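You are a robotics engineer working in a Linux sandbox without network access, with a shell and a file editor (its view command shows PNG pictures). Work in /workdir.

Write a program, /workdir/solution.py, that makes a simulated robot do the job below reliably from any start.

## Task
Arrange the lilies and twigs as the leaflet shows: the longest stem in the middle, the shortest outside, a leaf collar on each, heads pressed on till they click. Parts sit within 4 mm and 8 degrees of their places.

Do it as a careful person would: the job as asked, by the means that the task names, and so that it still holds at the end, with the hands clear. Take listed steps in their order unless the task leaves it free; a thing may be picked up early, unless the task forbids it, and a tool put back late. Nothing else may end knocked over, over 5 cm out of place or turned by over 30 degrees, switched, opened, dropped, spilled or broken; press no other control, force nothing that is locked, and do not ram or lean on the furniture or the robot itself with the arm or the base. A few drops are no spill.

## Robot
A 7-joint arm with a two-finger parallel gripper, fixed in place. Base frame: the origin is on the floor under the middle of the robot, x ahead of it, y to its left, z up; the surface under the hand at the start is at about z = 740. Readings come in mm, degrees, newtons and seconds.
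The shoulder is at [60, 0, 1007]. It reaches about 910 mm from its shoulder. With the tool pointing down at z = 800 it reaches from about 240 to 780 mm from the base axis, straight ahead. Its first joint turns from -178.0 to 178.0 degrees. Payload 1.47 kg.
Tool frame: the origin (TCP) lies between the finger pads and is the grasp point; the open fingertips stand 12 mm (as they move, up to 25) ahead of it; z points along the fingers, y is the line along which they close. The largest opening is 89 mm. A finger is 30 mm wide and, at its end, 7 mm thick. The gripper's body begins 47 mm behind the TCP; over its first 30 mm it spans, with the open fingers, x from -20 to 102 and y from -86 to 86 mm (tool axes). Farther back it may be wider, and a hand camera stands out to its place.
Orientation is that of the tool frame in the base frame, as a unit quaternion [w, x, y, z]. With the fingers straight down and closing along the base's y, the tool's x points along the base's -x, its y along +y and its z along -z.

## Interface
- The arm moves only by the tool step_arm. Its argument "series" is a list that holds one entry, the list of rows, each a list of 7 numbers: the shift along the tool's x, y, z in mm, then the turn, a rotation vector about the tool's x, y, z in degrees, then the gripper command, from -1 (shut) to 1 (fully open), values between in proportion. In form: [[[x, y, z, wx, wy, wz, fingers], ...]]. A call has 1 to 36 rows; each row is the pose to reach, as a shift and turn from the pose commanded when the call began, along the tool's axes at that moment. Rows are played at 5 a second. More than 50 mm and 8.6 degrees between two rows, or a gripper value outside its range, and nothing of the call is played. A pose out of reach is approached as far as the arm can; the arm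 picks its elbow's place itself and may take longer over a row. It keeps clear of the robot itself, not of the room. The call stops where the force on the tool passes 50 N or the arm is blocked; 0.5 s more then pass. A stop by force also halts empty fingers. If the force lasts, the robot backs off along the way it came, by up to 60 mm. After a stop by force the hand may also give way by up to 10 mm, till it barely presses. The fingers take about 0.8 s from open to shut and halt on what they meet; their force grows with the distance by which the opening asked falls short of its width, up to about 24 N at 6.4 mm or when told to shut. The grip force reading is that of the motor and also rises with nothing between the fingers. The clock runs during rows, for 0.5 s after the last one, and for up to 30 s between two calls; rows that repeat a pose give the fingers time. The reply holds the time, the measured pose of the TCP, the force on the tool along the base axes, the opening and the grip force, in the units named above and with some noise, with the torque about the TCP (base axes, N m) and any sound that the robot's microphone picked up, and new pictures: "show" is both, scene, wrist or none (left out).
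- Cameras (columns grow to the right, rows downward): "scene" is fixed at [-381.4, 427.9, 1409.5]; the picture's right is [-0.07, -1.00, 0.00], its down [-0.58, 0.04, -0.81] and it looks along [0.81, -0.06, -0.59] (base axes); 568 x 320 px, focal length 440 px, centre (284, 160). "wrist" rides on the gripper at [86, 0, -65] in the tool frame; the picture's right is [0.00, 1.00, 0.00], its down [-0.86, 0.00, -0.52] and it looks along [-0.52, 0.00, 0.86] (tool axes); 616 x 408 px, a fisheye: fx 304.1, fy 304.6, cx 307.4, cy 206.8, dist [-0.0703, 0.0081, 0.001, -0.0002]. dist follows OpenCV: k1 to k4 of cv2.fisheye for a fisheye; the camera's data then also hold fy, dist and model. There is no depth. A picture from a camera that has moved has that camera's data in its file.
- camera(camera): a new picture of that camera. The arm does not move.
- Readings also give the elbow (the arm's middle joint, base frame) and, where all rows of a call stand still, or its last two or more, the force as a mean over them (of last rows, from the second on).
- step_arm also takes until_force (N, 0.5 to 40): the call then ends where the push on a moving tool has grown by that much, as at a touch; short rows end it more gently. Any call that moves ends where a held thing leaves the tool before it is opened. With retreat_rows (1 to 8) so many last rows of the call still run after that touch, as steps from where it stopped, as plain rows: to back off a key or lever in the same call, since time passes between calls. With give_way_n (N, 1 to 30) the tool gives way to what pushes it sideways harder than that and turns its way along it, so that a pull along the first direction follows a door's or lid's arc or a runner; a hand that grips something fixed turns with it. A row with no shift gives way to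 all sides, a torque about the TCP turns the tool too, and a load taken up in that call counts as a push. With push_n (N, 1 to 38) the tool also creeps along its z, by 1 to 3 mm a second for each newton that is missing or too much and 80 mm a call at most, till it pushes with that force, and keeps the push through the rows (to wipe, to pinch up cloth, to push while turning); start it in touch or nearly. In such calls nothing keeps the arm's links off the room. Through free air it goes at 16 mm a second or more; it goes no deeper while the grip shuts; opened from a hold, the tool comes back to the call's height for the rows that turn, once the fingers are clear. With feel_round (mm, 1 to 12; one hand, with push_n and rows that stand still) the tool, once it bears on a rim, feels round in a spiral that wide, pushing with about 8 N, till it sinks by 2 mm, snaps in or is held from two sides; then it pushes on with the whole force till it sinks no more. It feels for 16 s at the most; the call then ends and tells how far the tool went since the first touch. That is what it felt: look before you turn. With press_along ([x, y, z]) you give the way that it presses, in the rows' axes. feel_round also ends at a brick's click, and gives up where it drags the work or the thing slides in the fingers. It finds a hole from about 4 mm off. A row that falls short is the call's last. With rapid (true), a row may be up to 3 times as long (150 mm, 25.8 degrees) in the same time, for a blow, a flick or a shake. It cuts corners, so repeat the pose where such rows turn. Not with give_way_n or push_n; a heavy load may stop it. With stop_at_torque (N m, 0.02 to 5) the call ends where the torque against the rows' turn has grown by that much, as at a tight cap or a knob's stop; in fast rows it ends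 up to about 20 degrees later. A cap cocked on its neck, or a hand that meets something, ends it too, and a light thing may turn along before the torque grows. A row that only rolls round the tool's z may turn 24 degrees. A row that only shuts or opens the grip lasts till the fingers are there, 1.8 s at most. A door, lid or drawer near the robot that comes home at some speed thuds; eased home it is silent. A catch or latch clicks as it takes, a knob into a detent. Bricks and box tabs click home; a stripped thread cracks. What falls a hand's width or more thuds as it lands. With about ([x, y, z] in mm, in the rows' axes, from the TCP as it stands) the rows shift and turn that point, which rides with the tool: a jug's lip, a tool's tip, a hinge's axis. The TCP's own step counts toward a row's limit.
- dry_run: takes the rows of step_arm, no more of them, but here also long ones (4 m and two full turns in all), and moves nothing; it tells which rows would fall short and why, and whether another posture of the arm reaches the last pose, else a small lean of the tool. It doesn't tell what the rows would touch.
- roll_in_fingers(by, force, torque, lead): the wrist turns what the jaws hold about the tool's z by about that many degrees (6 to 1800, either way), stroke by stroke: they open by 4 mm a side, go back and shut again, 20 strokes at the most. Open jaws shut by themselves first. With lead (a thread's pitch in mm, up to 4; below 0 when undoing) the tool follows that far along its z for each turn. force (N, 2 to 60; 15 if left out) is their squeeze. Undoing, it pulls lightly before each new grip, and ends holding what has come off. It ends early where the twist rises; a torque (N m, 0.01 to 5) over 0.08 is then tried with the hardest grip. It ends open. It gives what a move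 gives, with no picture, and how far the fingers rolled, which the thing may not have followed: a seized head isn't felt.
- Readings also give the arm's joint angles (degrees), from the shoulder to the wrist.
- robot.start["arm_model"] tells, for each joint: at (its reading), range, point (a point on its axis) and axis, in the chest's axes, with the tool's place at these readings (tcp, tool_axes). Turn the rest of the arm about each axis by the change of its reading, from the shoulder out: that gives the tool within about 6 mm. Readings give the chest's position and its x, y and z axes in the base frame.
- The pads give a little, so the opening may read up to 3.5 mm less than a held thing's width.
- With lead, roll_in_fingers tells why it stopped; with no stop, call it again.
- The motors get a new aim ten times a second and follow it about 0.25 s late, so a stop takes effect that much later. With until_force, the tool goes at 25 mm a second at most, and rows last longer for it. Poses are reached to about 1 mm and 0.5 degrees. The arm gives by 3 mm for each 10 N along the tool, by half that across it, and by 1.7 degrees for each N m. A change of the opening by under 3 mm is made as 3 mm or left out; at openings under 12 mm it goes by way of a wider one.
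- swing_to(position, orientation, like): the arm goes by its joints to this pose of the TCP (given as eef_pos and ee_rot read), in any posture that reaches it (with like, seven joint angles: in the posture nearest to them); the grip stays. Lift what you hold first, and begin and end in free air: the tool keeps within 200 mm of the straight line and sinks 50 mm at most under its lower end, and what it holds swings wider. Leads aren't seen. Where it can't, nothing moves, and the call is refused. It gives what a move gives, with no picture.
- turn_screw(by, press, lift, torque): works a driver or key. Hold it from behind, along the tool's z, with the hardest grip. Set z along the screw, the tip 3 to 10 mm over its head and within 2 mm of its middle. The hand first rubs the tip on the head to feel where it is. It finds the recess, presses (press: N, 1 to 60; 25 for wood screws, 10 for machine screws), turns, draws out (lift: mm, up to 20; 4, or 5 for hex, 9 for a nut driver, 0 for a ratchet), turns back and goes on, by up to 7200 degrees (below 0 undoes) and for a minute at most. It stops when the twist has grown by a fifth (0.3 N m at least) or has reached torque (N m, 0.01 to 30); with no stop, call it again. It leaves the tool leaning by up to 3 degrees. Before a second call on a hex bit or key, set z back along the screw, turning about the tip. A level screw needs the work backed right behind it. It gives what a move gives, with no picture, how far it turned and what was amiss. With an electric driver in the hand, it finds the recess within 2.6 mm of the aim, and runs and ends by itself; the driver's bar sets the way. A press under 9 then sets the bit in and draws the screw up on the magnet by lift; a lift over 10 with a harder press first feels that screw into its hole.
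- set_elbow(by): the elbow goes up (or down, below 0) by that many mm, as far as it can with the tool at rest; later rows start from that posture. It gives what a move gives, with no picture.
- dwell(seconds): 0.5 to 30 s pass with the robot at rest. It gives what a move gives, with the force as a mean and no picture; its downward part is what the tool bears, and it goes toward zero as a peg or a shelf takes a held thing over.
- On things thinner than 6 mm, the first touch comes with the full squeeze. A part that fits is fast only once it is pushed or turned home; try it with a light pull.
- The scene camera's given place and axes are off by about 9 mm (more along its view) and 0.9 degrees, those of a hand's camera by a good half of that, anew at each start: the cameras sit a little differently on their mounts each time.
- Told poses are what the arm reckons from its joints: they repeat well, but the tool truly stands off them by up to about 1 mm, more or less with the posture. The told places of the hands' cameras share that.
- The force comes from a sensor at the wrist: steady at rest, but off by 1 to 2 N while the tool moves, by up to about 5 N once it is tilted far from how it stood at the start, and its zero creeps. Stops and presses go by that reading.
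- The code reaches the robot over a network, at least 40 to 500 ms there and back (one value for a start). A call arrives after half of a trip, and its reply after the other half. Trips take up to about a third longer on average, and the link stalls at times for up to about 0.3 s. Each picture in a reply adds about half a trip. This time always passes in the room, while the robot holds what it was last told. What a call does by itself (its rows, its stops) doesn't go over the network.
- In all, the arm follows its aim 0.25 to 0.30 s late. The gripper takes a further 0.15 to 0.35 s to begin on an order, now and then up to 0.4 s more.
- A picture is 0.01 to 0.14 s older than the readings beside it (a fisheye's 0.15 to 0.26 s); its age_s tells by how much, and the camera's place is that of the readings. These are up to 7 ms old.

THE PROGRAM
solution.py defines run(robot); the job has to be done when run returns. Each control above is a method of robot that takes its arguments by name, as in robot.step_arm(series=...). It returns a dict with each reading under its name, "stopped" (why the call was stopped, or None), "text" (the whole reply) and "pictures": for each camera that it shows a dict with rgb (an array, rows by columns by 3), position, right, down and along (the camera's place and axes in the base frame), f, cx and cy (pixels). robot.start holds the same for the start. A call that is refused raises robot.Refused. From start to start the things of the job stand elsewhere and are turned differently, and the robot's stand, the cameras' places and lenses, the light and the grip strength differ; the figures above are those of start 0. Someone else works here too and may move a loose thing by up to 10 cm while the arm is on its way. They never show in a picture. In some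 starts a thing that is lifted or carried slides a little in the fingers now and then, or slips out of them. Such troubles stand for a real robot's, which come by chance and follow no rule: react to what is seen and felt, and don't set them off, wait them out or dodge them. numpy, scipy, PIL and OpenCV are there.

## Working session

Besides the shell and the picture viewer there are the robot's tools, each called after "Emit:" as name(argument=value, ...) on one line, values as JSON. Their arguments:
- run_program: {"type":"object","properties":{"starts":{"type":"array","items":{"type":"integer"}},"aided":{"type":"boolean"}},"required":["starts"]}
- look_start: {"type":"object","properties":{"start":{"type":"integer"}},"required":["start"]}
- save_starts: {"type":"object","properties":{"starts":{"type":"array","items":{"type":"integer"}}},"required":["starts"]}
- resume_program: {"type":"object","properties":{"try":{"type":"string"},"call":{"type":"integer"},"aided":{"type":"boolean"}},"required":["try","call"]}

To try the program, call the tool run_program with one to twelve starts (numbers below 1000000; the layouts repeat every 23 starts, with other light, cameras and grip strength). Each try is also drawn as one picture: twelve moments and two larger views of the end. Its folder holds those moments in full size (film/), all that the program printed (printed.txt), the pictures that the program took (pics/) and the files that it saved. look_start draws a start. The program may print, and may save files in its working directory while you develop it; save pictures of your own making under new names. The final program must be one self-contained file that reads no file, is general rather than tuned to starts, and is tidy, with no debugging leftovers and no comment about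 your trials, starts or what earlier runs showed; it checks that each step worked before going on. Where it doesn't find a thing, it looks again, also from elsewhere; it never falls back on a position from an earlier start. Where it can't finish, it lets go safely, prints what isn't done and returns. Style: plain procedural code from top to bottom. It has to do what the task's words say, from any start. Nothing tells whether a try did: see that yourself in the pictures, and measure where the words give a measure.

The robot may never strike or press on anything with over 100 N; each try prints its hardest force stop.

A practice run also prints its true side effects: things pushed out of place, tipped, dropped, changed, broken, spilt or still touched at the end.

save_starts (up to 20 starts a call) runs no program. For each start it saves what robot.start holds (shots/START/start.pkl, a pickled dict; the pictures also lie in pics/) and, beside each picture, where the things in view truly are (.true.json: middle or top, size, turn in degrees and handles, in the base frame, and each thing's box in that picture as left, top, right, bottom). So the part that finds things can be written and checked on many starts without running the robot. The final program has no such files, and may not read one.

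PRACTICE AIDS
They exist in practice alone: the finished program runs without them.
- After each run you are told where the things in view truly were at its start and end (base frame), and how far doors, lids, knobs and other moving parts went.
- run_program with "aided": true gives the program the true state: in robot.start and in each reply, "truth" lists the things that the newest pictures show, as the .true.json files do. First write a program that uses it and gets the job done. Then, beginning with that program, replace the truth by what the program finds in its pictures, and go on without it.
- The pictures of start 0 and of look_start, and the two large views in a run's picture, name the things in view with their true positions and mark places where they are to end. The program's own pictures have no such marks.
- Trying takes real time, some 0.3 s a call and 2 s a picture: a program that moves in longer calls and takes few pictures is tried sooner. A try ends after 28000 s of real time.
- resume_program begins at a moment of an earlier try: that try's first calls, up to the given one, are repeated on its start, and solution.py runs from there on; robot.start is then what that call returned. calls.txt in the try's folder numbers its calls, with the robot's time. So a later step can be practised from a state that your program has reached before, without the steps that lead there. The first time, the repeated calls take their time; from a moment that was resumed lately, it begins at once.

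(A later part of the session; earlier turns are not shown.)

```bash
cd /workdir && cat src/p1.py src/p3.py
```

```text
"""Arranges silk lilies and willow twigs in their stand, in the order of the leaflet.

Lengths are in mm and angles in degrees. A pose is a 4 x 4 matrix, in the base frame unless
said otherwise. A part's origin is the middle of its foot and its z runs along its axis.
"""
from contextlib import suppress
from functools import cache
from itertools import islice, product

import cv2
import numpy as np
from numpy.linalg import inv, norm
from scipy.optimize import least_squares
from scipy.spatial import cKDTree
from scipy.spatial.transform import Rotation


class Record:
    """A bundle of named values."""

    def __init__(self, **values):
        vars(self).update(values)


class Trouble(Exception):
    """A step did not work out and has to be begun again from a fresh look."""


S = Record()    # what is known of the robot and the table; filled in by run()


# ---------------------------------------------------------------- geometry

UP = np.array([0.0, 0.0, 1.0])


def unit(v):
    return v / (norm(v, axis=-1, keepdims=True) + 1e-9)


def vectors(x, y, z):
    return np.stack(np.broadcast_arrays(x, y, z), -1).astype(float)


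def pose_of(position, axes=np.eye(3)):
    position, axes = np.asarray(position, float), np.asarray(axes, float)
    pose = np.zeros(np.broadcast_shapes(position.shape[:-1], axes.shape[:-2]) + (4, 4))
    pose[..., :3, :3], pose[..., :3, 3], pose[..., 3, 3] = axes, position, 1
    return pose


def shift(x=0, y=0, z=0):
    return pose_of(vectors(x, y, z))


def turn(x=0, y=0, z=0):
    """The rotation by this rotation vector."""
    vector = vectors(x, y, z)
    axes = Rotation.from_rotvec(vector.reshape(-1, 3), degrees=True).as_matrix()
    return pose_of(np.zeros(3), axes.reshape(vector.shape[:-1] + (3, 3)))


def hand_axes(heading, tilt):
    """The tool pointing down, its camera toward the heading, its fingers leaning that way by tilt."""
    return turn(z=heading) @ turn(y=np.negative(tilt)) @ turn(x=180)


def rotation_vector(pose):
    return Rotation.from_matrix(pose[..., :3, :3]).as_rotvec(degrees=True)


def apply(pose, points):
    """Points (n, 3) carried by one pose or by a stack of poses."""
    return np.asarray(points) @ np.swapaxes(pose[..., :3, :3], -1, -2) + pose[..., None, :3, 3]


def point_of(pose, x=0, y=0, z=0):
    return pose[..., :3, :3] @ np.array([x, y, z], float) + pose[..., :3, 3]


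def between(a, b, shares):
    """Poses on the straight way from a to b."""
    way = inv(a) @ b
    shares = np.asarray(shares, float)[:, None]
    return a @ pose_of(shares * way[:3, 3]) @ turn(*(shares * rotation_vector(way)).T)


def apart(a, b):
    """The distance and the angle between two poses."""
    way = inv(a) @ b
    return norm(way[..., :3, 3], axis=-1), norm(rotation_vector(way), axis=-1)


def bearing(v):
    return np.degrees(np.arctan2(v[..., 1], v[..., 0]))


def cos(angle):
    return np.cos(np.radians(angle))


def sin(angle):
    return np.sin(np.radians(angle))


def combinations(*values):
    """Every combination of the values, as one flat array for each argument."""
    return [a.ravel() for a in np.meshgrid(*values, indexing="ij")]


def ramp(value, zero, one):
    return np.clip((value - zero) / (one - zero), 0, 1)


# ---------------------------------------------------------------- the parts and the fixtures

TABLE, GREEN, PLANT, WHITE, YELLOW, BRASS, WOOD, BARK, THING, LIGHT = range(10)    # colour classes

STEM_LENGTH = {"long": 150, "medium": 125, "short": 100}
TWIG_LENGTH = 209.5
BUD_HEIGHTS = np.array([71, 91, 107, 122, 140, 156, 172, 190, 206])
BUD_ANGLES = 137.5 * np.arange(9)
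SOCKET_DEPTH, RACK_DEPTH = 27.5, 30
COLLAR_DROP = 52      # a collar rests this far under the top of its stem
HEAD_DEPTH = 12.5     # a head has clicked when the stem is this deep in it
HEAD_HEIGHT = 61.5

# The sockets in the stand's frame: x and y of the mouth, then the lean toward x and toward y.
SOCKET_TABLE = [(-132, -22.3, -10, 0), (-66, -22.3, -5, 0), (0, -22.3, 0, 0), (66, -22.3, 5, 0),
                (132, -22.3, 10, 0), (-103, 30.3, -7, 7), (-35, 30.3, -3, 7), (35, 30.3, 3, 7),
                (103, 30.3, 7, 7)]
SOCKETS = [shift(x, y, 65.5) @ turn(-back, side) @ shift(z=-SOCKET_DEPTH)
           for x, y, side, back in SOCKET_TABLE]

# The fixtures' footprints (x and y from, x and y to), their heights, and the pegs of the board.
FOOTPRINTS = {"board": (-120, -140, 120, 140), "rack": (-82, -132, 82, 132),
              "stand": (-165, -52, 165, 52), "leaflet": (-210, 0, 210, 195)}
HEIGHTS = {"board": 12, "rack": 36, "stand": 42, "leaflet": 265}
PEGS = np.array([(x, y, 18) for x, ys in ((70, (-115, -57.5, 0, 57.5, 115)), (-10, (-95, 0, 95)),
                                          (-95, (-47.5, 47.5))) for y in ys])

# The leaflet's steps: which part goes to which socket, and how it is turned there.
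STEPS = [("twig", 5, 0), ("twig", 6, 0), ("twig", 7, 0), ("twig", 8, 0),
         ("long", 2, 0), ("medium", 1, 0), ("medium", 3, 0), ("short", 0, 0), ("short", 4, 0),
         ("collar", 0, 55), ("collar", 4, 125), ("collar", 1, 115), ("collar", 3, 65),
         ("collar", 2, 80),
         ("white", 0, 0), ("white", 4, 0), ("yellow", 1, 0), ("yellow", 3, 0), ("white", 2, 0)]
RODS, HEADS = ("twig", *STEM_LENGTH), ("white", "yellow")
SORTS = {"twig": "twig", **dict.fromkeys(STEM_LENGTH, "stem"), "collar": "collar",
         **dict.fromkeys(HEADS, "head")}
NAMES = {"twig": "twig", **{kind: f"{kind} stem" for kind in STEM_LENGTH}, "collar": "leaf collar",
         **{kind: f"{kind} head" for kind in HEADS}}

# A shape is made of:
#   tubes: bodies of revolution (pose, h0, r0, h1, r1, colour, ends that show against others),
#   rims:  fixed edge points (points, outward directions, colour),
#   balls: spheres (x, y, z, radius) that fill it,
#   patches: convex pieces (corners, colour), for telling what hides what.


def balls_along(profile, pitch=5):
    heights, radii = np.transpose(profile)
    h = np.linspace(heights[0], heights[-1], int(np.ptp(heights) / pitch) + 2)
    return np.column_stack([0 * h, 0 * h, h, np.interp(h, heights, radii)])


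def blade(profile, angles):
    """The edges, their outward directions, the ribs and the strips of leaves round the axis.

    The profile lists radius, height and half width from the root to the tip."""
    r, h, w = np.transpose(profile)
    tip = unit(vectors(r[-1] - r[-2], 0, h[-1] - h[-2]))
    edge = np.vstack([vectors(r, w, h)[:-1], vectors(r, -w, h)[:-1], [[r[-1], 0, h[-1]]]])
    out = np.vstack([[[0, 1, 0]] * (len(r) - 1), [[0, -1, 0]] * (len(r) - 1), [tip]])
    spins = turn(z=angles)
    strips = np.stack([vectors(r, side * w, h)[k:len(r) - 1 + k] for k in (0, 1) for side in (1, -1)], 1)
    return *[apply(spins, p).reshape(-1, 3) for p in (edge, out, vectors(r, 0, h)[:-1])], [
        apply(spin, strip) for spin in spins for strip in strips]


def patches_of(tubes, strips, colour):
    angle = np.arange(0, 360, 30)
    ring = vectors(cos(angle), sin(angle), 0)
    return [(np.vstack([r0 * ring + h0 * UP, r1 * ring + h1 * UP]), shade)
            for _, h0, r0, h1, r1, shade, _ in tubes] + [(strip, colour) for strip in strips]


def stem_shape(length):
    bead = length - 53
    return Record(tubes=[(np.eye(4), 0, 3, length, 3, GREEN, (0, 1)),
                         (np.eye(4), bead - 2.8, 5.3, bead - 1.2, 5.3, GREEN, (0, 1))], rims=[],
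                  balls=np.vstack([balls_along([(3, 3), (length - 2, 3)]), [0, 0, bead - 2, 5.5]]),
                  middle=length / 2, band=2)


def twig_shape():
    buds = vectors(4.8 * cos(BUD_ANGLES), 4.8 * sin(BUD_ANGLES), BUD_HEIGHTS)
    return Record(tubes=[(np.eye(4), 0, 3, TWIG_LENGTH, 2.2, BARK, (0, 1))], rims=[], buds=buds,
                  balls=np.vstack([balls_along([(3, 3), (TWIG_LENGTH - 1, 2.3)]),
                                   np.column_stack([buds, np.full(9, 3.2)])]),
                  middle=TWIG_LENGTH / 2, band=2)


def collar_shape():
    leaf = [(12, 13.7, 5.2), (17, 20, 7.1), (22, 24, 7.3), (27, 27, 6.7), (32, 28.4, 5.3),
            (37, 28.8, 3.2), (41.4, 28.2, 0)]
    edge, out, rib, strips = blade(leaf, [0, 180])
    tubes, fill = [(np.eye(4), 0, 7, 15, 7, GREEN, (0, 1))], np.vstack([edge * [1, 0.7, 1], rib])
    return Record(tubes=tubes, rims=[(edge, out, GREEN)], patches=patches_of(tubes, strips, GREEN),
                  balls=np.vstack([balls_along([(6, 7), (9, 7)]),
                                   np.column_stack([fill, np.full(len(fill), 2)])]),
                  middle=12, band=2)


def head_shape(colour):
    petal = [(17, 51, 7.8), (19, 56, 8), (22.5, 60, 5.8), (27.4, 61.3, 0)]
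    edge, out, rib, strips = blade(petal, np.arange(0, 360, 60))
    tubes = [(np.eye(4), 0, 6.75, 18, 6.75, GREEN, (0,)), (np.eye(4), 18, 7.4, 30.6, 13.4, PLANT, ()),
             (np.eye(4), 30.6, 13.4, 50, 17.9, colour, ())]
    fill = np.vstack([edge, rib])
    return Record(tubes=tubes, rims=[(edge, out, colour)], patches=patches_of(tubes, strips, colour),
                  balls=np.vstack([balls_along([(5, 6.75), (17, 6.75), (31, 12.5), (46, 16.5)]),
                                   np.column_stack([fill, np.full(len(fill), 1.5)])]),
                  middle=30, band=2)


def block_shape(length, width, height, colour, corner=0):
    """A block on the table, known by its upright sides."""
    x, y = np.linspace(-1, 1, 14) * (length / 2 - corner - 4), np.linspace(-1, 1, 10) * (
        width / 2 - corner - 4)
    edge = np.vstack([vectors(x, width / 2, 0), vectors(x, -width / 2, 0),
                      vectors(length / 2, y, 0), vectors(-length / 2, y, 0)])
    out = np.repeat([[0, 1, 0], [0, -1, 0], [1, 0, 0], [-1, 0, 0]], [14, 14, 10, 10], axis=0)
    return Record(tubes=[], rims=[], sides=(edge, out, colour),
                  size=np.array([length, width, height]), middle=0, band=7)


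def sockets_shape():
    """Brass tubes, each with a bright lip round a dark hole."""
    angle = np.arange(0, 360, 30)
    ring = vectors(cos(angle), sin(angle), 0)
    lip, out = np.vstack([7 * ring, 4 * ring]) + SOCKET_DEPTH * UP, np.vstack([ring, -ring])
    return Record(tubes=[(socket, 8, 6.3, 23, 6.3, BRASS, ()) for socket in SOCKETS],
                  rims=[(apply(socket, lip), out, LIGHT) for socket in SOCKETS], middle=0, band=1.4)


def stand_shape():
    shape = block_shape(330, 105, 35, WOOD, corner=25)
    shape.tubes = [(socket, 8, 6.3, 25, 6.3, BRASS, ()) for socket in SOCKETS]
    return shape


def leaflet_shape():
    """The leaflet's origin is the middle of its front edge; its face leans back along y."""
    x, rise = np.linspace(-200, 200, 20), np.linspace(10, 250, 12)
    edge = np.vstack([vectors(x, 0, 1), vectors(210, 0.6 * rise, rise),
                      vectors(-210, 0.6 * rise, rise)])
    out = np.repeat([[0, -1, 0], [1, 0, 0], [-1, 0, 0]], [20, 12, 12], axis=0)
    return Record(tubes=[], rims=[(edge, out, THING)], middle=0, band=8)


SHAPES = {"twig": twig_shape(), "collar": collar_shape(), "white": head_shape(WHITE),
          "yellow": head_shape(YELLOW), "stand": stand_shape(), "leaflet": leaflet_shape(),
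          "sockets": sockets_shape(),
          "board": block_shape(240, 280, 12, WOOD), "rack": block_shape(165, 265, 36, WOOD),
          **{name: stem_shape(length) for name, length in STEM_LENGTH.items()}}


@cache
def sunk_shape(kind):
    """What shows of a rod whose foot is in the rack or in a socket."""
    shape, (frame, _, *rest, _) = SHAPES[kind], SHAPES[kind].tubes[0]
    return Record(**{**vars(shape), "tubes": [(frame, RACK_DEPTH + 3, *rest, (1,)), *shape.tubes[1:]]})


def shape_at(kind, pose):
    return sunk_shape(kind) if kind in RODS and pose[2, 2] > 0.9 else SHAPES[kind]


# ---------------------------------------------------------------- the hand and what is in its way

FULL_GAP = 88.8
CAMERA_BOXES = 3


def fingertip(gap):
    """How far the fingertips stand ahead of the TCP at this opening."""
    return np.interp(gap, [0, 20, 40, 56, 70, 80, 88.8], [24.4, 24.1, 22.5, 20.3, 17.3, 14.3, 11])


def hand_boxes(gap):
    """The low and high corners of boxes that fill the hand; the camera's boxes come last."""
    tip, side = fingertip(gap), gap / 2
    finger = [(-15, side, tip - 15, 15, side + 6.5, tip),
              (-15, side, tip - 37, 15, side + 11.5, tip - 15),
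              (-15, side + 2, tip - 52, 15, side + 20, tip - 36),
              (-16, 8, -47, 16, min(side + 34, 70), tip - 48),
              (-16, 8, -80, 16, min(side + 48, 86), -40)]
    boxes = finger + [(x0, -y1, z0, x1, -y0, z1) for x0, y0, z0, x1, y1, z1 in finger]
    boxes += [(-20, -50, -85, 20, 50, -47), (-42, -50, -150, 38, 50, -85),
              (76, -13, -86, 103, 13, -58), (55, -10, -112, 92, 10, -80),
              (30, -10, -140, 68, 10, -100)]
    boxes = np.array(boxes, np.float32)
    return boxes[:, :3], boxes[:, 3:]


def box_points(low, high):
    """The corners of a box and the middles of its edges and faces."""
    return vectors(*combinations(*np.linspace(low, high, 3).T))


def moved_balls(pose, balls, grow=0.0):
    return np.column_stack([apply(pose, balls[:, :3]), balls[:, 3] + grow])


@cache
def fixture_balls(name):
    """Spheres along a fixture's upper edges and in its pegs or sockets."""
    x0, y0, x1, y1 = FOOTPRINTS[name]
    top = HEIGHTS[name] - 2
    corners = vectors([x0, x1, x1, x0, x0], [y0, y0, y1, y1, y0], top)
    if name == "leaflet":
        corners = vectors([x0, x0, x1, x1], [0, 0.6 * top, 0.6 * top, 0], [0, top, top, 0])
    edges = np.vstack([np.linspace(a, b, int(norm(b - a) / 10))
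                       for a, b in zip(corners, corners[1:])])
    balls = [np.column_stack([edges, np.full(len(edges), 2)])]
    if name == "board":
        balls.append(np.column_stack([PEGS, np.full(len(PEGS), 4.5)]))
    if name == "stand":
        balls += [moved_balls(socket, balls_along([(8, 8.5), (21, 8.5)])) for socket in SOCKETS]
    return np.vstack(balls)


def obstacles(target=None):
    """Spheres for all that stands on the table, with a margin round all but the target."""
    balls = [moved_balls(pose, fixture_balls(name)) for name, pose in S.fixtures.items()]
    balls += [moved_balls(place_of(part), SHAPES[part.kind].balls, 1.5)
              for part in S.parts if part is not target]
    return np.vstack([np.zeros((0, 4))] + balls)


def solid_distance(points):
    """About how far the points are from the table, the fixtures' bodies and the walls."""
    distance = np.minimum(points[..., 2] - S.floor, depth_in(S.outline, points, walls_only=True))
    for name, pose in S.fixtures.items():
        x, y, z = np.moveaxis(apply(inv(pose).astype(points.dtype), points), -1, 0)
        x0, y0, x1, y1 = FOOTPRINTS[name]
        front = (0.6 * z - y) / 1.17 - 5 if name == "leaflet" else y0 - y
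        beside = np.maximum(np.maximum(x0 - x, x - x1), np.maximum(front, y - y1)) - 1.5
        distance = np.minimum(distance, np.maximum(beside, z - HEIGHTS[name]))
    return distance


def ball_distance(poses, gap, balls):
    """For each pose of the tool, how far the hand is from the nearest of the spheres."""
    centres = apply(poses, [[30, 0, -62]])[:, 0]
    balls = balls[cKDTree(centres).query(balls[:, :3])[0] < 200]
    local = apply(inv(poses).astype(np.float32), balls[:, :3].astype(np.float32))
    low, high = hand_boxes(gap)
    pose, ball = np.nonzero((np.abs(local - [30, 0, -62]) < [125, 135, 140]).all(-1))
    outside = np.abs(local[pose, ball][:, None] - (low + high) / 2) - (high - low) / 2
    distance = np.full(len(poses), 45.0)
    np.minimum.at(distance, pose, norm(np.maximum(outside, 0), axis=-1).min(1) - balls[ball, 3])
    return distance


def spheres_distance(centres, radii, balls):
    """For each set of spheres (m, n, 3), how far it is from the solids and from other spheres."""
    distance = solid_distance(centres) - radii
    if len(balls):
        reach, nearest = cKDTree(balls[:, :3]).query(centres)
        distance = np.minimum(distance, reach - balls[nearest, 3] - radii)
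    return distance.min(-1)


def hand_distance(poses, gap):
    """For each pose of the tool, how far the hand is from the solids."""
    points = np.vstack([box_points(*box) for box in zip(*hand_boxes(gap))]).astype(np.float32)
    return solid_distance(apply(poses.astype(np.float32), points)).min(-1)


def load_distance(poses, load, balls):
    """For each pose of the tool, how far the part in it is from everything else."""
    held = moved_balls(load.in_hand, SHAPES[load.kind].balls)
    return spheres_distance(apply(poses, held[:, :3]), held[:, 3], balls)


def clearance(poses, gap=None):
    """For each pose of the tool, how far the hand and what it holds are from everything else."""
    balls, gap = obstacles(), S.gap if gap is None else gap
    distance = np.minimum(ball_distance(poses, gap, balls), hand_distance(poses, gap))
    return np.minimum(distance, load_distance(poses, S.load, balls)) if S.load else distance


def line(a, b, pitch=8):
    """Poses close together on the straight way from a to b."""
    distance, angle = apart(a, b)
    return between(a, b, np.linspace(0, 1, int((distance + 3 * angle) / pitch) + 2))


# ---------------------------------------------------------------- the arm's postures

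def arm_model(start):
    model = start["arm_model"]
    chest = pose_of(start["chest position"], np.transpose(start["chest axes"]))
    axes = unit(np.array(model["axis"]) @ chest[:3, :3].T)
    tool = chest @ pose_of(model["tcp"], np.transpose(model["tool_axes"]))
    tool[:3, :3] = Rotation.from_matrix(tool[:3, :3]).as_matrix()
    return Record(at=np.array(model["at"]), limits=np.transpose(model["range"]), axes=axes,
                  points=apply(chest, model["point"]), tool=tool,
                  crosses=np.cross(np.eye(3), axes[:, None]))


def forward(joints):
    """For postures (n, 7): the tool's poses, and a point on each joint's axis and its direction."""
    angles = (joints - S.arm.at)[..., None, None]
    spins = np.eye(3) + sin(angles) * S.arm.crosses + (1 - cos(angles)) * (S.arm.crosses @ S.arm.crosses)
    spin, offset, points, axes = np.eye(3)[None], np.zeros((len(joints), 3)), [], []
    for k, point in enumerate(S.arm.points):
        points.append(spin @ point + offset)
        spin = spin @ spins[:, k]
        axes.append(spin @ S.arm.axes[k])
        offset = points[-1] - spin @ point
    return pose_of(offset, spin) @ S.arm.tool, np.stack(points, 1), np.stack(axes, 1)


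def reach_left(poses):
    """How much farther from the shoulder the wrist could go, at these poses of the tool."""
    shoulder, elbow, wrist = S.arm.points[[1, 3, 5]]
    x, y, z = apply(inv(poses), [shoulder])[:, 0].T
    wx, wy, wz = apply(inv(S.arm.tool), [wrist])[0]
    span = norm(elbow - shoulder) + norm(wrist - elbow)
    return span - 3 - np.hypot(np.hypot(x, y) - np.hypot(wx, wy), z - wz)


def solve(poses, joints, rounds, margin=7):
    """The postures near the given ones that reach the poses, and whether each does."""
    low, high = S.arm.limits + [[margin], [-margin]]
    joints = np.broadcast_to(joints, (len(poses), 7))
    for _ in range(rounds):
        tools, points, axes = forward(joints)
        error = np.hstack([poses[:, :3, 3] - tools[:, :3, 3], 200 * np.radians(
            rotation_vector(poses[:, :3, :3] @ tools[:, :3, :3].transpose(0, 2, 1)))])
        effect = np.concatenate([np.cross(axes, tools[:, None, :3, 3] - points), 200 * axes], 2)
        for _ in range(2):
            change = (effect @ np.linalg.solve(effect.transpose(0, 2, 1) @ effect + 100 * np.eye(6),
                                               error[..., None]))[..., 0]
            stuck = ((joints <= low) & (change < 0)) | ((joints >= high) & (change > 0))
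            effect = effect * ~stuck[..., None]
        change = np.degrees(change)
        change *= np.minimum(1, 25 / (np.abs(change).max(1, keepdims=True) + 1e-9))
        joints = np.clip(joints + change, low, high)
    return joints, norm(error, axis=1) < 0.5


def arm_distance(joints):
    """For each posture, how far the arm's links are from everything on the table."""
    tools, points, _ = forward(joints)
    flange, back = points[:, 6], tools[:, :3, 2]
    knots = np.stack([flange - 25 * back, flange - 97 * back, points[:, 5], points[:, 3]], 1)
    centres = np.concatenate([np.linspace(knots[:, k], knots[:, k + 1], count, axis=1)
                              for k, count in enumerate((3, 3, 9))], 1)
    return spheres_distance(centres, np.repeat([46, 52, 60], [3, 3, 9]), obstacles())


def strain(joints):
    """How awkward postures are: twisted, stretched, folded back or near a joint's limit."""
    margin = np.minimum(joints - S.arm.limits[0], S.arm.limits[1] - joints)
    easy = np.clip(joints, [-180, -38, -180, 50, -110, -15, -180], [180, 180, 180, 135, 110, 180, 180])
    return (np.abs(joints) @ [0, 0, 0.2, 0, 0.1, 0, 0.03] + 2.5 * np.maximum(0, 28 - margin).sum(1)
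            + np.abs(joints - easy) @ [0, 2, 0, 1.5, 1, 1.5, 0])


def best_postures(stops):
    """For each series of poses (m, k, 4, 4): a posture at its first pose from which the others are
    reached in turn, and its cost; the cost is infinite where there is none."""
    twist, wrist = combinations([0, -45, 45], np.arange(4))
    seeds = np.zeros((len(stops), len(twist), 7)) + [0, 10, 0, 85, 0, 0, 0]
    seeds[..., 0] = bearing(stops[:, :1, :3, 3].reshape(-1, 1, 3) - S.arm.points[0]) - 0.5 * twist
    seeds[..., 2], seeds[..., 4:6] = twist, np.array([(0, 75), (80, 70), (-80, 70), (0, -10)])[wrist]
    seeds, stops = seeds.reshape(-1, 7), np.repeat(stops, len(twist), 0)
    seeds[:, 6] = bearing((inv(forward(seeds)[0]) @ stops[:, 0])[:, :3, 0])
    first, reached = solve(stops[:, 0], seeds, 25)
    cost, joints = np.where(reached, 0.0, np.inf), first.copy()
    for k in range(stops.shape[1]):
        live = np.isfinite(cost)
        if live.any():
            after, reached = solve(stops[live, k], joints[live], 8)
            fine = reached & (np.abs(after - joints[live]).max(1) < 45) & (arm_distance(after) > 5)
            cost[live] = np.maximum(cost[live], np.where(fine, strain(after), np.inf))
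            joints[live] = after
    best = cost.reshape(-1, len(twist)).argmin(1) + np.arange(0, len(cost), len(twist))
    return first[best], cost[best]
```

```bash
cd /workdir && cat src/p5.py
```

```text
# ---------------------------------------------------------------- moving

def tool_pose():
    w, x, y, z = S.reading["ee_rot"]
    return pose_of(S.reading["eef_pos"], Rotation.from_quat([x, y, z, w]).as_matrix())


def posture():
    return np.array(S.reading["joint angles"], float)


def note(reply):
    """Takes in the readings of a reply, and notices when the fingers have lost their part."""
    S.reading, S.gap = reply, reply["finger_gap"]
    S.clicked |= any(line.startswith("heard") and ("snap" in line or "click" in line)
                     for line in reply["text"].splitlines())
    log_reply(reply)  #D
    if S.load and (S.gap < 0.7 * S.load.grasp.width - 2.5 or "left" in (reply["stopped"] or "")):
        kind, S.load = S.load.kind, None
        S.last_seen.append((kind, tool_pose()[:3, 3]))
        raise Trouble(f"the {NAMES[kind]} slipped out of the fingers")


def send(steps, **options):
    """Plays these steps, each a pose in the frame of the tool as it stands."""
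    rows = np.column_stack([steps[:, :3, 3], rotation_vector(steps),
                            np.full(len(steps), 2 * S.order / FULL_GAP - 1)])
    note(S.robot.step_arm(series=[rows.tolist()], **options))


def play(step, pace=30, rest=0, **options):
    """Moves straight on by this step, pace mm in each row, then rests for some rows."""
    distance, angle = apart(np.eye(4), step)
    count = min(int(max(distance, 5 * angle) / pace) + 1, 36 - rest)
    send(between(np.eye(4), step, np.minimum(np.arange(1, count + rest + 1) / count, 1)), **options)


def check_arrival(goal):
    if S.reading["stopped"] or apart(tool_pose(), goal)[0] > 8:
        raise Trouble("the arm did not get where it was sent")


def go(goal, pace=30, rest=1, **options):
    """Goes straight to the goal through free air."""
    play(inv(tool_pose()) @ goal, pace, rest, **options)
    check_arrival(goal)


def feel_toward(goal, force, pace=3):
    """Goes gently toward the goal; tells whether it got there without meeting anything."""
    play(inv(tool_pose()) @ goal, pace, until_force=force)
    return not S.reading["stopped"]


def set_fingers(gap):
    S.order = gap
    play(np.eye(4), rest=3)


def follow(poses, joints):
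    """The postures that the arm takes up by itself along these poses, or None if it cannot."""
    postures = [joints]
    for pose in poses[::-5][::-1]:
        (after,), (reached,) = solve(pose[None], postures[-1], 8, margin=0)
        if not reached or np.abs(after - postures[-1]).max() > 35:
            return None
        postures.append(after)
    return np.array(postures)


def straight_way(poses, joints, margin):
    """The posture at the end of a way that is free and within reach, or None."""
    postures = follow(poses, joints) if clearance(poses).min() > margin else None
    if postures is None:
        return None
    distance = arm_distance(postures)
    return postures[-1] if distance.min() > min(distance[0] - 3, 8) else None


def room_at(poses):
    """The margin to keep on short ways that begin or end at these poses."""
    return np.clip(clearance(np.array(poses)).min() - 1.5, 0.2, 5)


def exits(pose, joints):
    """Straight ways from a pose out into free air: their lengths, corners and last postures."""
    margin, ways = room_at([pose]), []
    at_first, inward = min(clearance(pose[None])[0] - 1.5, margin), -unit(pose[:3, 3] * [1, 1, 0])
    for back in (0, 50):
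        corner = pose @ shift(z=-back)
        start = straight_way(line(pose, corner), joints, at_first)
        for slant in (0, 0.7) if start is not None else ():
            here, reached = corner, start
            for rise in (0, 40, 90, 150, 220, 300):
                end = pose_of(rise * (UP + slant * inward)) @ corner
                reached = straight_way(line(here, end), reached, margin if back + rise > 50 else at_first)
                if reached is None:
                    break
                if (rise or not slant) and clearance(end[None])[0] > 20:
                    ways.append((back + rise * (1 + slant), [corner] * bool(back) + [end], reached))
                here = end
    return ways


def ready_fingers(gap):
    """Sets the empty fingers to this opening, after going where they have room for that."""
    def has_room(pose):
        return min(clearance(pose[None], trial)[0] for trial in np.linspace(S.gap, gap, 5)) > 5

    if not has_room(tool_pose()):
        ways = [way for way in exits(tool_pose(), posture()) if has_room(way[1][-1])]
        go_by(min(ways, key=lambda way: way[0], default=(0, []))[1])
    before = S.order
    set_fingers(gap)
    if S.gap > gap + 4:
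        set_fingers(before)
        raise Trouble("there was something between the fingers")


def swing_is_free(start, end, arm_margin):
    joints = np.linspace(start, end, int(np.abs(end - start).max() / 2.5) + 2)
    for samples in (joints[::6], joints):
        tools = forward(samples)[0]
        if (clearance(tools).min() < 15 or arm_distance(samples).min() < arm_margin
                or norm(tools[:, :2, 3], axis=1).min() < 190):
            return False
    return True


def arc_between(start, end):
    """The way of the tool when the joints turn evenly between two postures."""
    return forward(np.linspace(start, end, int(2 * np.abs(end - start).max()) + 2))[0]


def swing(arc):
    """Leads the tool along an arc."""
    distance, angle = apart(arc[:-1], arc[1:])
    rows = np.cumsum(np.maximum(distance / 32, angle / 5.5)).astype(int)
    arc = arc[1:][np.diff(rows, append=-1) != 0]
    for piece in np.array_split(arc, len(arc) // 25 + 1):
        send(inv(tool_pose()) @ piece)
        check_arrival(piece[-1])


def go_by(corners):
    for pose in corners:
        if apart(tool_pose(), pose)[0] > 2:
            go(pose, rest=0)


def as_good(joints, planned):
    """Whether a posture that the arm takes up by itself will do for the one that was planned."""
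    both = np.array([joints, planned])
    distance, effort = arm_distance(both), strain(both)
    return distance[0] > min(distance[1] - 8, 70) and effort[0] < effort[1] + 18


def route(goal, joints, picky=False):
    """Rises as little as is needed, swings over and comes down at the goal, if there is a way."""
    ways_out, ways_in = exits(tool_pose(), posture()), exits(goal, joints)
    if not ways_out or not ways_in:
        return False
    margin = min(15, arm_distance(np.array([way[2] for way in ways_out])).max() - 3)
    pairs = sorted(product(ways_out, ways_in), key=lambda pair: pair[0][0] + pair[1][0])
    free = (pair for pair in pairs[:150] if swing_is_free(pair[0][2], pair[1][2], margin))
    for (_, out, start), (_, back, end) in islice(free, 6):
        arc, corners = arc_between(start, end), [*back[::-1], goal]
        postures = follow(np.vstack([arc[::4], *map(line, corners, corners[1:])]), start)
        if postures is None or arm_distance(postures).min() < min(margin, 5):
            continue
        if picky and not as_good(postures[-1], joints):
            return False
        go_by(out)
        swing(arc)
        go_by(corners[1:])
        return True
    return False


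def untwist(base, twist=0, roll=0):
    """Goes high over the table and, if it can, takes up a posture there with these angles of the
    first, the third and the last joint."""
    joints = np.array([base, -14, twist, 87, 0, 106, roll])
    hub = forward(joints[None])[0][0]
    if not route(hub, joints):
        go_by(max(exits(tool_pose(), posture()), key=lambda way: way[0], default=(0, []))[1])
    margin = min(15, arm_distance(posture()[None])[0] - 3)
    if np.abs(posture() - joints).max() > 15 and swing_is_free(posture(), joints, margin):
        x, y, z, w = Rotation.from_matrix(hub[:3, :3]).as_quat().tolist()
        log('untwist', posture(), joints)  #D
        with suppress(S.robot.Refused):
            note(S.robot.swing_to(position=hub[:3, 3].tolist(), orientation=[w, x, y, z],
                                  like=joints.tolist()))


def travel(goal, joints):
    """Brings the tool to the goal in about this posture, clear of all that is known."""
    here = tool_pose()
    distance, angle = apart(here, goal)
    if distance + angle < 2:
        return
    if distance < 150 and angle < 45:
        if straight_way(line(here, goal), posture(), room_at([here, goal])) is not None:
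            return go(goal, rest=0)
    if route(goal, joints, picky=True):
        return
    for angles in (joints[[0, 2, 6]], [bearing(goal[:3, 3])], [bearing(here[:3, 3])]):
        untwist(*angles)
        if route(goal, joints):
            return
    raise Trouble("there is no free way to the next place")


def back_away():
    """Draws the hand back from whatever it is near."""
    here = tool_pose()
    ends = [here @ shift(z=-45), shift(z=45) @ here, shift(z=30) @ here @ shift(z=-30)]
    feel_toward(max(ends, key=lambda end: clearance(line(here, end)[1:]).clip(None, 8).mean()), 10, 5)


# ---------------------------------------------------------------- looking

def picture_at(pose):
    go(pose, rest=2, show="wrist")
    return S.reading["pictures"]["wrist"]


def look(pose):
    view = hand_view(picture_at(pose), S.gap)
    log_view(view)  #D
    return view


def look_twice(pose, base=32):
    """Two views from round a pose, well apart across the line of sight if there is room."""
    margin, sight, views = room_at([pose]), (pose @ S.camera)[:3, 2], []
    for x, y, back, rise in ((0, 1, 0, 0), (0, -1, 0, 0), (0, 1, 0, 1), (0, -1, 0, 1), (0, 1, 1, 0),
                             (0, -1, 1, 0), (0, 0, 0, 0), (-1, 0, 1, 0), (1, 0, 0, 0), (0, 0, 2, 0),
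                             (0, 1, 0, 2), (0, -1, 0, 2), (0, 0, 0, 2), (0, 0, 0, 3), (0, 0, 3, 0)):
        trial = shift(z=30 * rise) @ pose @ shift(base * x, base * y, -30 * back)
        if views and norm(np.cross(trial[:3, 3] - views[0].tool[:3, 3], sight)) < 0.8 * base:
            continue
        ways = [line(tool_pose(), trial), np.vstack([line(tool_pose(), pose), line(pose, trial)])]
        for k, way in enumerate(ways):
            if straight_way(np.vstack([way, line(trial, pose)]), posture(), margin) is not None:
                if k:
                    go(pose, rest=0)
                views.append(look(trial))
                break
        if len(views) == 2:
            return views
    return (views or [look(pose)]) + [look(pose)]


def facing(point, heading, tilt, distance):
    """The tool's poses from which the camera has the point in the middle of its picture."""
    sight = S.camera[:3, 3] + np.multiply.outer(distance, S.camera[:3, 2])
    return pose_of(point) @ hand_axes(heading, tilt) @ pose_of(-sight)


def visit(poses, costs):
    """Travels to the best of these poses that is free and within reach; None if there is none."""
    free = np.nonzero((clearance(poses) > 25) & (reach_left(poses) > 0))[0]
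    free = free[np.argsort(costs[free])[:40]]
    if not len(free):
        return None
    joints, effort = best_postures(poses[free, None])
    for k in np.argsort(effort + costs[free])[:2]:
        if np.isfinite(effort[k]):
            try:
                travel(poses[free[k]], joints[k])
                return poses[free[k]]
            except Trouble:
                if S.reading["stopped"]:
                    raise
    return None


def look_around(point, distance, headings=(0,), tilt=20):
    """Pairs of views of a place, from about this far and from about these sides."""
    views = []
    for heading in headings:
        swerve, lean, farther = combinations([0, -25, 25, -50, 50], [0, -18, 18, 36], [0, 60, 130, 220])
        pose = visit(facing(point, bearing(point) + heading + swerve, tilt + lean, distance + farther),
                     0.4 * np.abs(swerve) + 0.6 * np.abs(lean) + 0.3 * farther)
        if pose is not None:
            views += look_twice(pose, distance / 5)
    return views


def ring_pictures(offset):
    """Pictures looking down from two arcs over the table."""
    pictures = []
    for radius, pitch, inset, order in ((400, 34, 20, 1), (640, 24, 130, -1)):
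        angles = np.arange(-120, 121, 5.0)
        angles = angles[depth_in(S.outline, radius * vectors(cos(angles), sin(angles), 0)) > inset]
        if not len(angles):
            continue
        angles = np.linspace(angles[0], angles[-1], int(np.ceil(np.ptp(angles) / pitch)) + 1)
        for angle in angles[::order] + offset * pitch:
            tilt = np.array([31, 20, 8, 42, 20])
            axes = hand_axes(angle, tilt) @ shift(*-S.camera[:3, 3])
            eyes = turn(z=angle) @ shift(radius - np.array([0, 0, 0, 0, 60]), 0, S.table + 450)
            pose = visit(pose_of(eyes[:, :3, 3]) @ axes, np.abs(tilt - 31.0) + [0, 0, 0, 0, 30])
            if pose is not None:
                pictures.append(picture_at(pose))
    return pictures


def survey_views(pictures):
    """Views of these pictures, with the camera's tint and the table's outline judged from them."""
    S.cast = colour_cast(pictures)
    views = [hand_view(picture, S.gap) for picture in pictures]
    S.outline = find_table(views)
    return views


def find_fixtures(views):
    for name in FOOTPRINTS:
        pose = find_fixture(name, views, (500, 0), 800)
        if pose is not None:
            S.fixtures[name] = pose


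def first_survey():
    """Learns the hand's camera, the table, the fixtures and the parts."""
    top = shift(z=max(0, S.table + 390 - tool_pose()[2, 3])) @ tool_pose()
    pictures = [picture_at(top @ turn(z=angle)) for angle in (0, 45, -45)]
    survey_views(pictures)
    for offset in (0, 0.4, -0.3):
        pictures += ring_pictures(offset)
        S.mount = calibrate(pictures)
        find_fixtures(survey_views(pictures))
        if len(S.fixtures) == len(FOOTPRINTS):
            break
    else:
        raise Trouble("the " + " and the ".join(set(FOOTPRINTS) - set(S.fixtures)) + " cannot be found")
    centre = S.fixtures["stand"][:3, 3]
    for heading, tilt in ((-70, 10), (0, 15), (70, 10)):
        swerve, distance = combinations([0, -20, 20], [390, 450, 520])
        pose = visit(facing(centre, bearing(centre) + heading + swerve, tilt, distance),
                     np.abs(swerve) + 0.2 * distance)
        if pose is not None:
            pictures.append(picture_at(pose))
    S.mount = calibrate(pictures)
    views = survey_views(pictures)
    find_fixtures(views)
    find_parts(views, np.array([450, 0, 0]), 950)
    S.floor = S.table
    S.holes = np.array([inv(S.fixtures["rack"]) @ part.pose for part in S.parts
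                        if shape_at(part.kind, part.pose) is not SHAPES[part.kind]]).reshape(-1, 4, 4)
    log_world()  #D


def shows(views, point):
    """The views that have the point near, in the picture and not behind a fixture."""
    return [view for view in best_views(views, point, len(views))
            if norm(eye_of(view)[:3, 3] - point) < 520
            and solid_distance(np.linspace(point + 10 * UP, eye_of(view)[:3, 3], 40)).min() > 0]


def is_gone(part, views):
    """Whether the views show plainly that the part is not where it was."""
    pose = place_of(part)
    shape = shape_at(part.kind, pose)
    views = shows(views, middle_of(part))[:4]
    if len(views) < 2 or max(match(shape, pose, [view])[0] for view in views) > 0.3:
        return False
    views = without(views, all_but(part))
    return match(shape, pose, views)[1] > 0.45 and refit(part.kind, pose, views, 2, 4)[1] < 0.27


def check_fixtures(views):
    """Finds again any fixture that the views show to have been moved."""
    for name in ("stand", "rack", "board"):
        before = S.fixtures[name]
        near = shows(views, point_of(before, z=HEIGHTS[name]))
        score, seen = match(SHAPES[name], before, near)
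        if seen < 0.4 or score > 0.22:
            continue
        log('fixture doubt', name, score, seen)  #D
        after = find_fixture(name, look_around(before[:3, 3], 430, (0, 50)), before[:3, 3], 150)
        if after is not None and apart(before, after)[0] > 4:
            carry([part for part in S.parts if part.step is None
                   and over_fixture(name, middle_of(part)[None])[0]], after @ inv(before))
            S.fixtures[name] = after
            raise Trouble(f"the {name} has been moved")


def review(views, centre, radius=170):
    """Brings what is known of the loose parts round a place up to date."""
    for part in [part for part in S.parts if part.step is None]:
        distance = norm((middle_of(part) - centre)[:2])
        if distance < radius and is_gone(part, views):
            log('gone', part.kind, middle_of(part))  #D
            lose(part)
    if any(map(missing, NAMES)):
        find_parts(views, centre, radius + 40)


def search_last_seen():
    """Looks for the parts that were lost, round the places where that happened."""
    while S.last_seen:
        kind, (x, y, _) = S.last_seen.pop()
        point = np.array([x, y, S.table + 20])
        for distance, headings, radius in ((330, (0,), 200), (420, (-55, 55), 330)):
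            if missing(kind):
                review(look_around(point, distance, headings), point, radius)


def search_table(kind):
    """Looks all over the table for a part of this kind."""
    offset = np.random.default_rng(int(S.reading["t"])).uniform(-0.4, 0.4)
    views = [hand_view(picture, S.gap) for picture in ring_pictures(offset)]
    review(views, np.array([450, 0, 0]), 950)
    if not loose_parts(kind):
        raise Trouble(f"no {NAMES[kind]} is to be seen")
```

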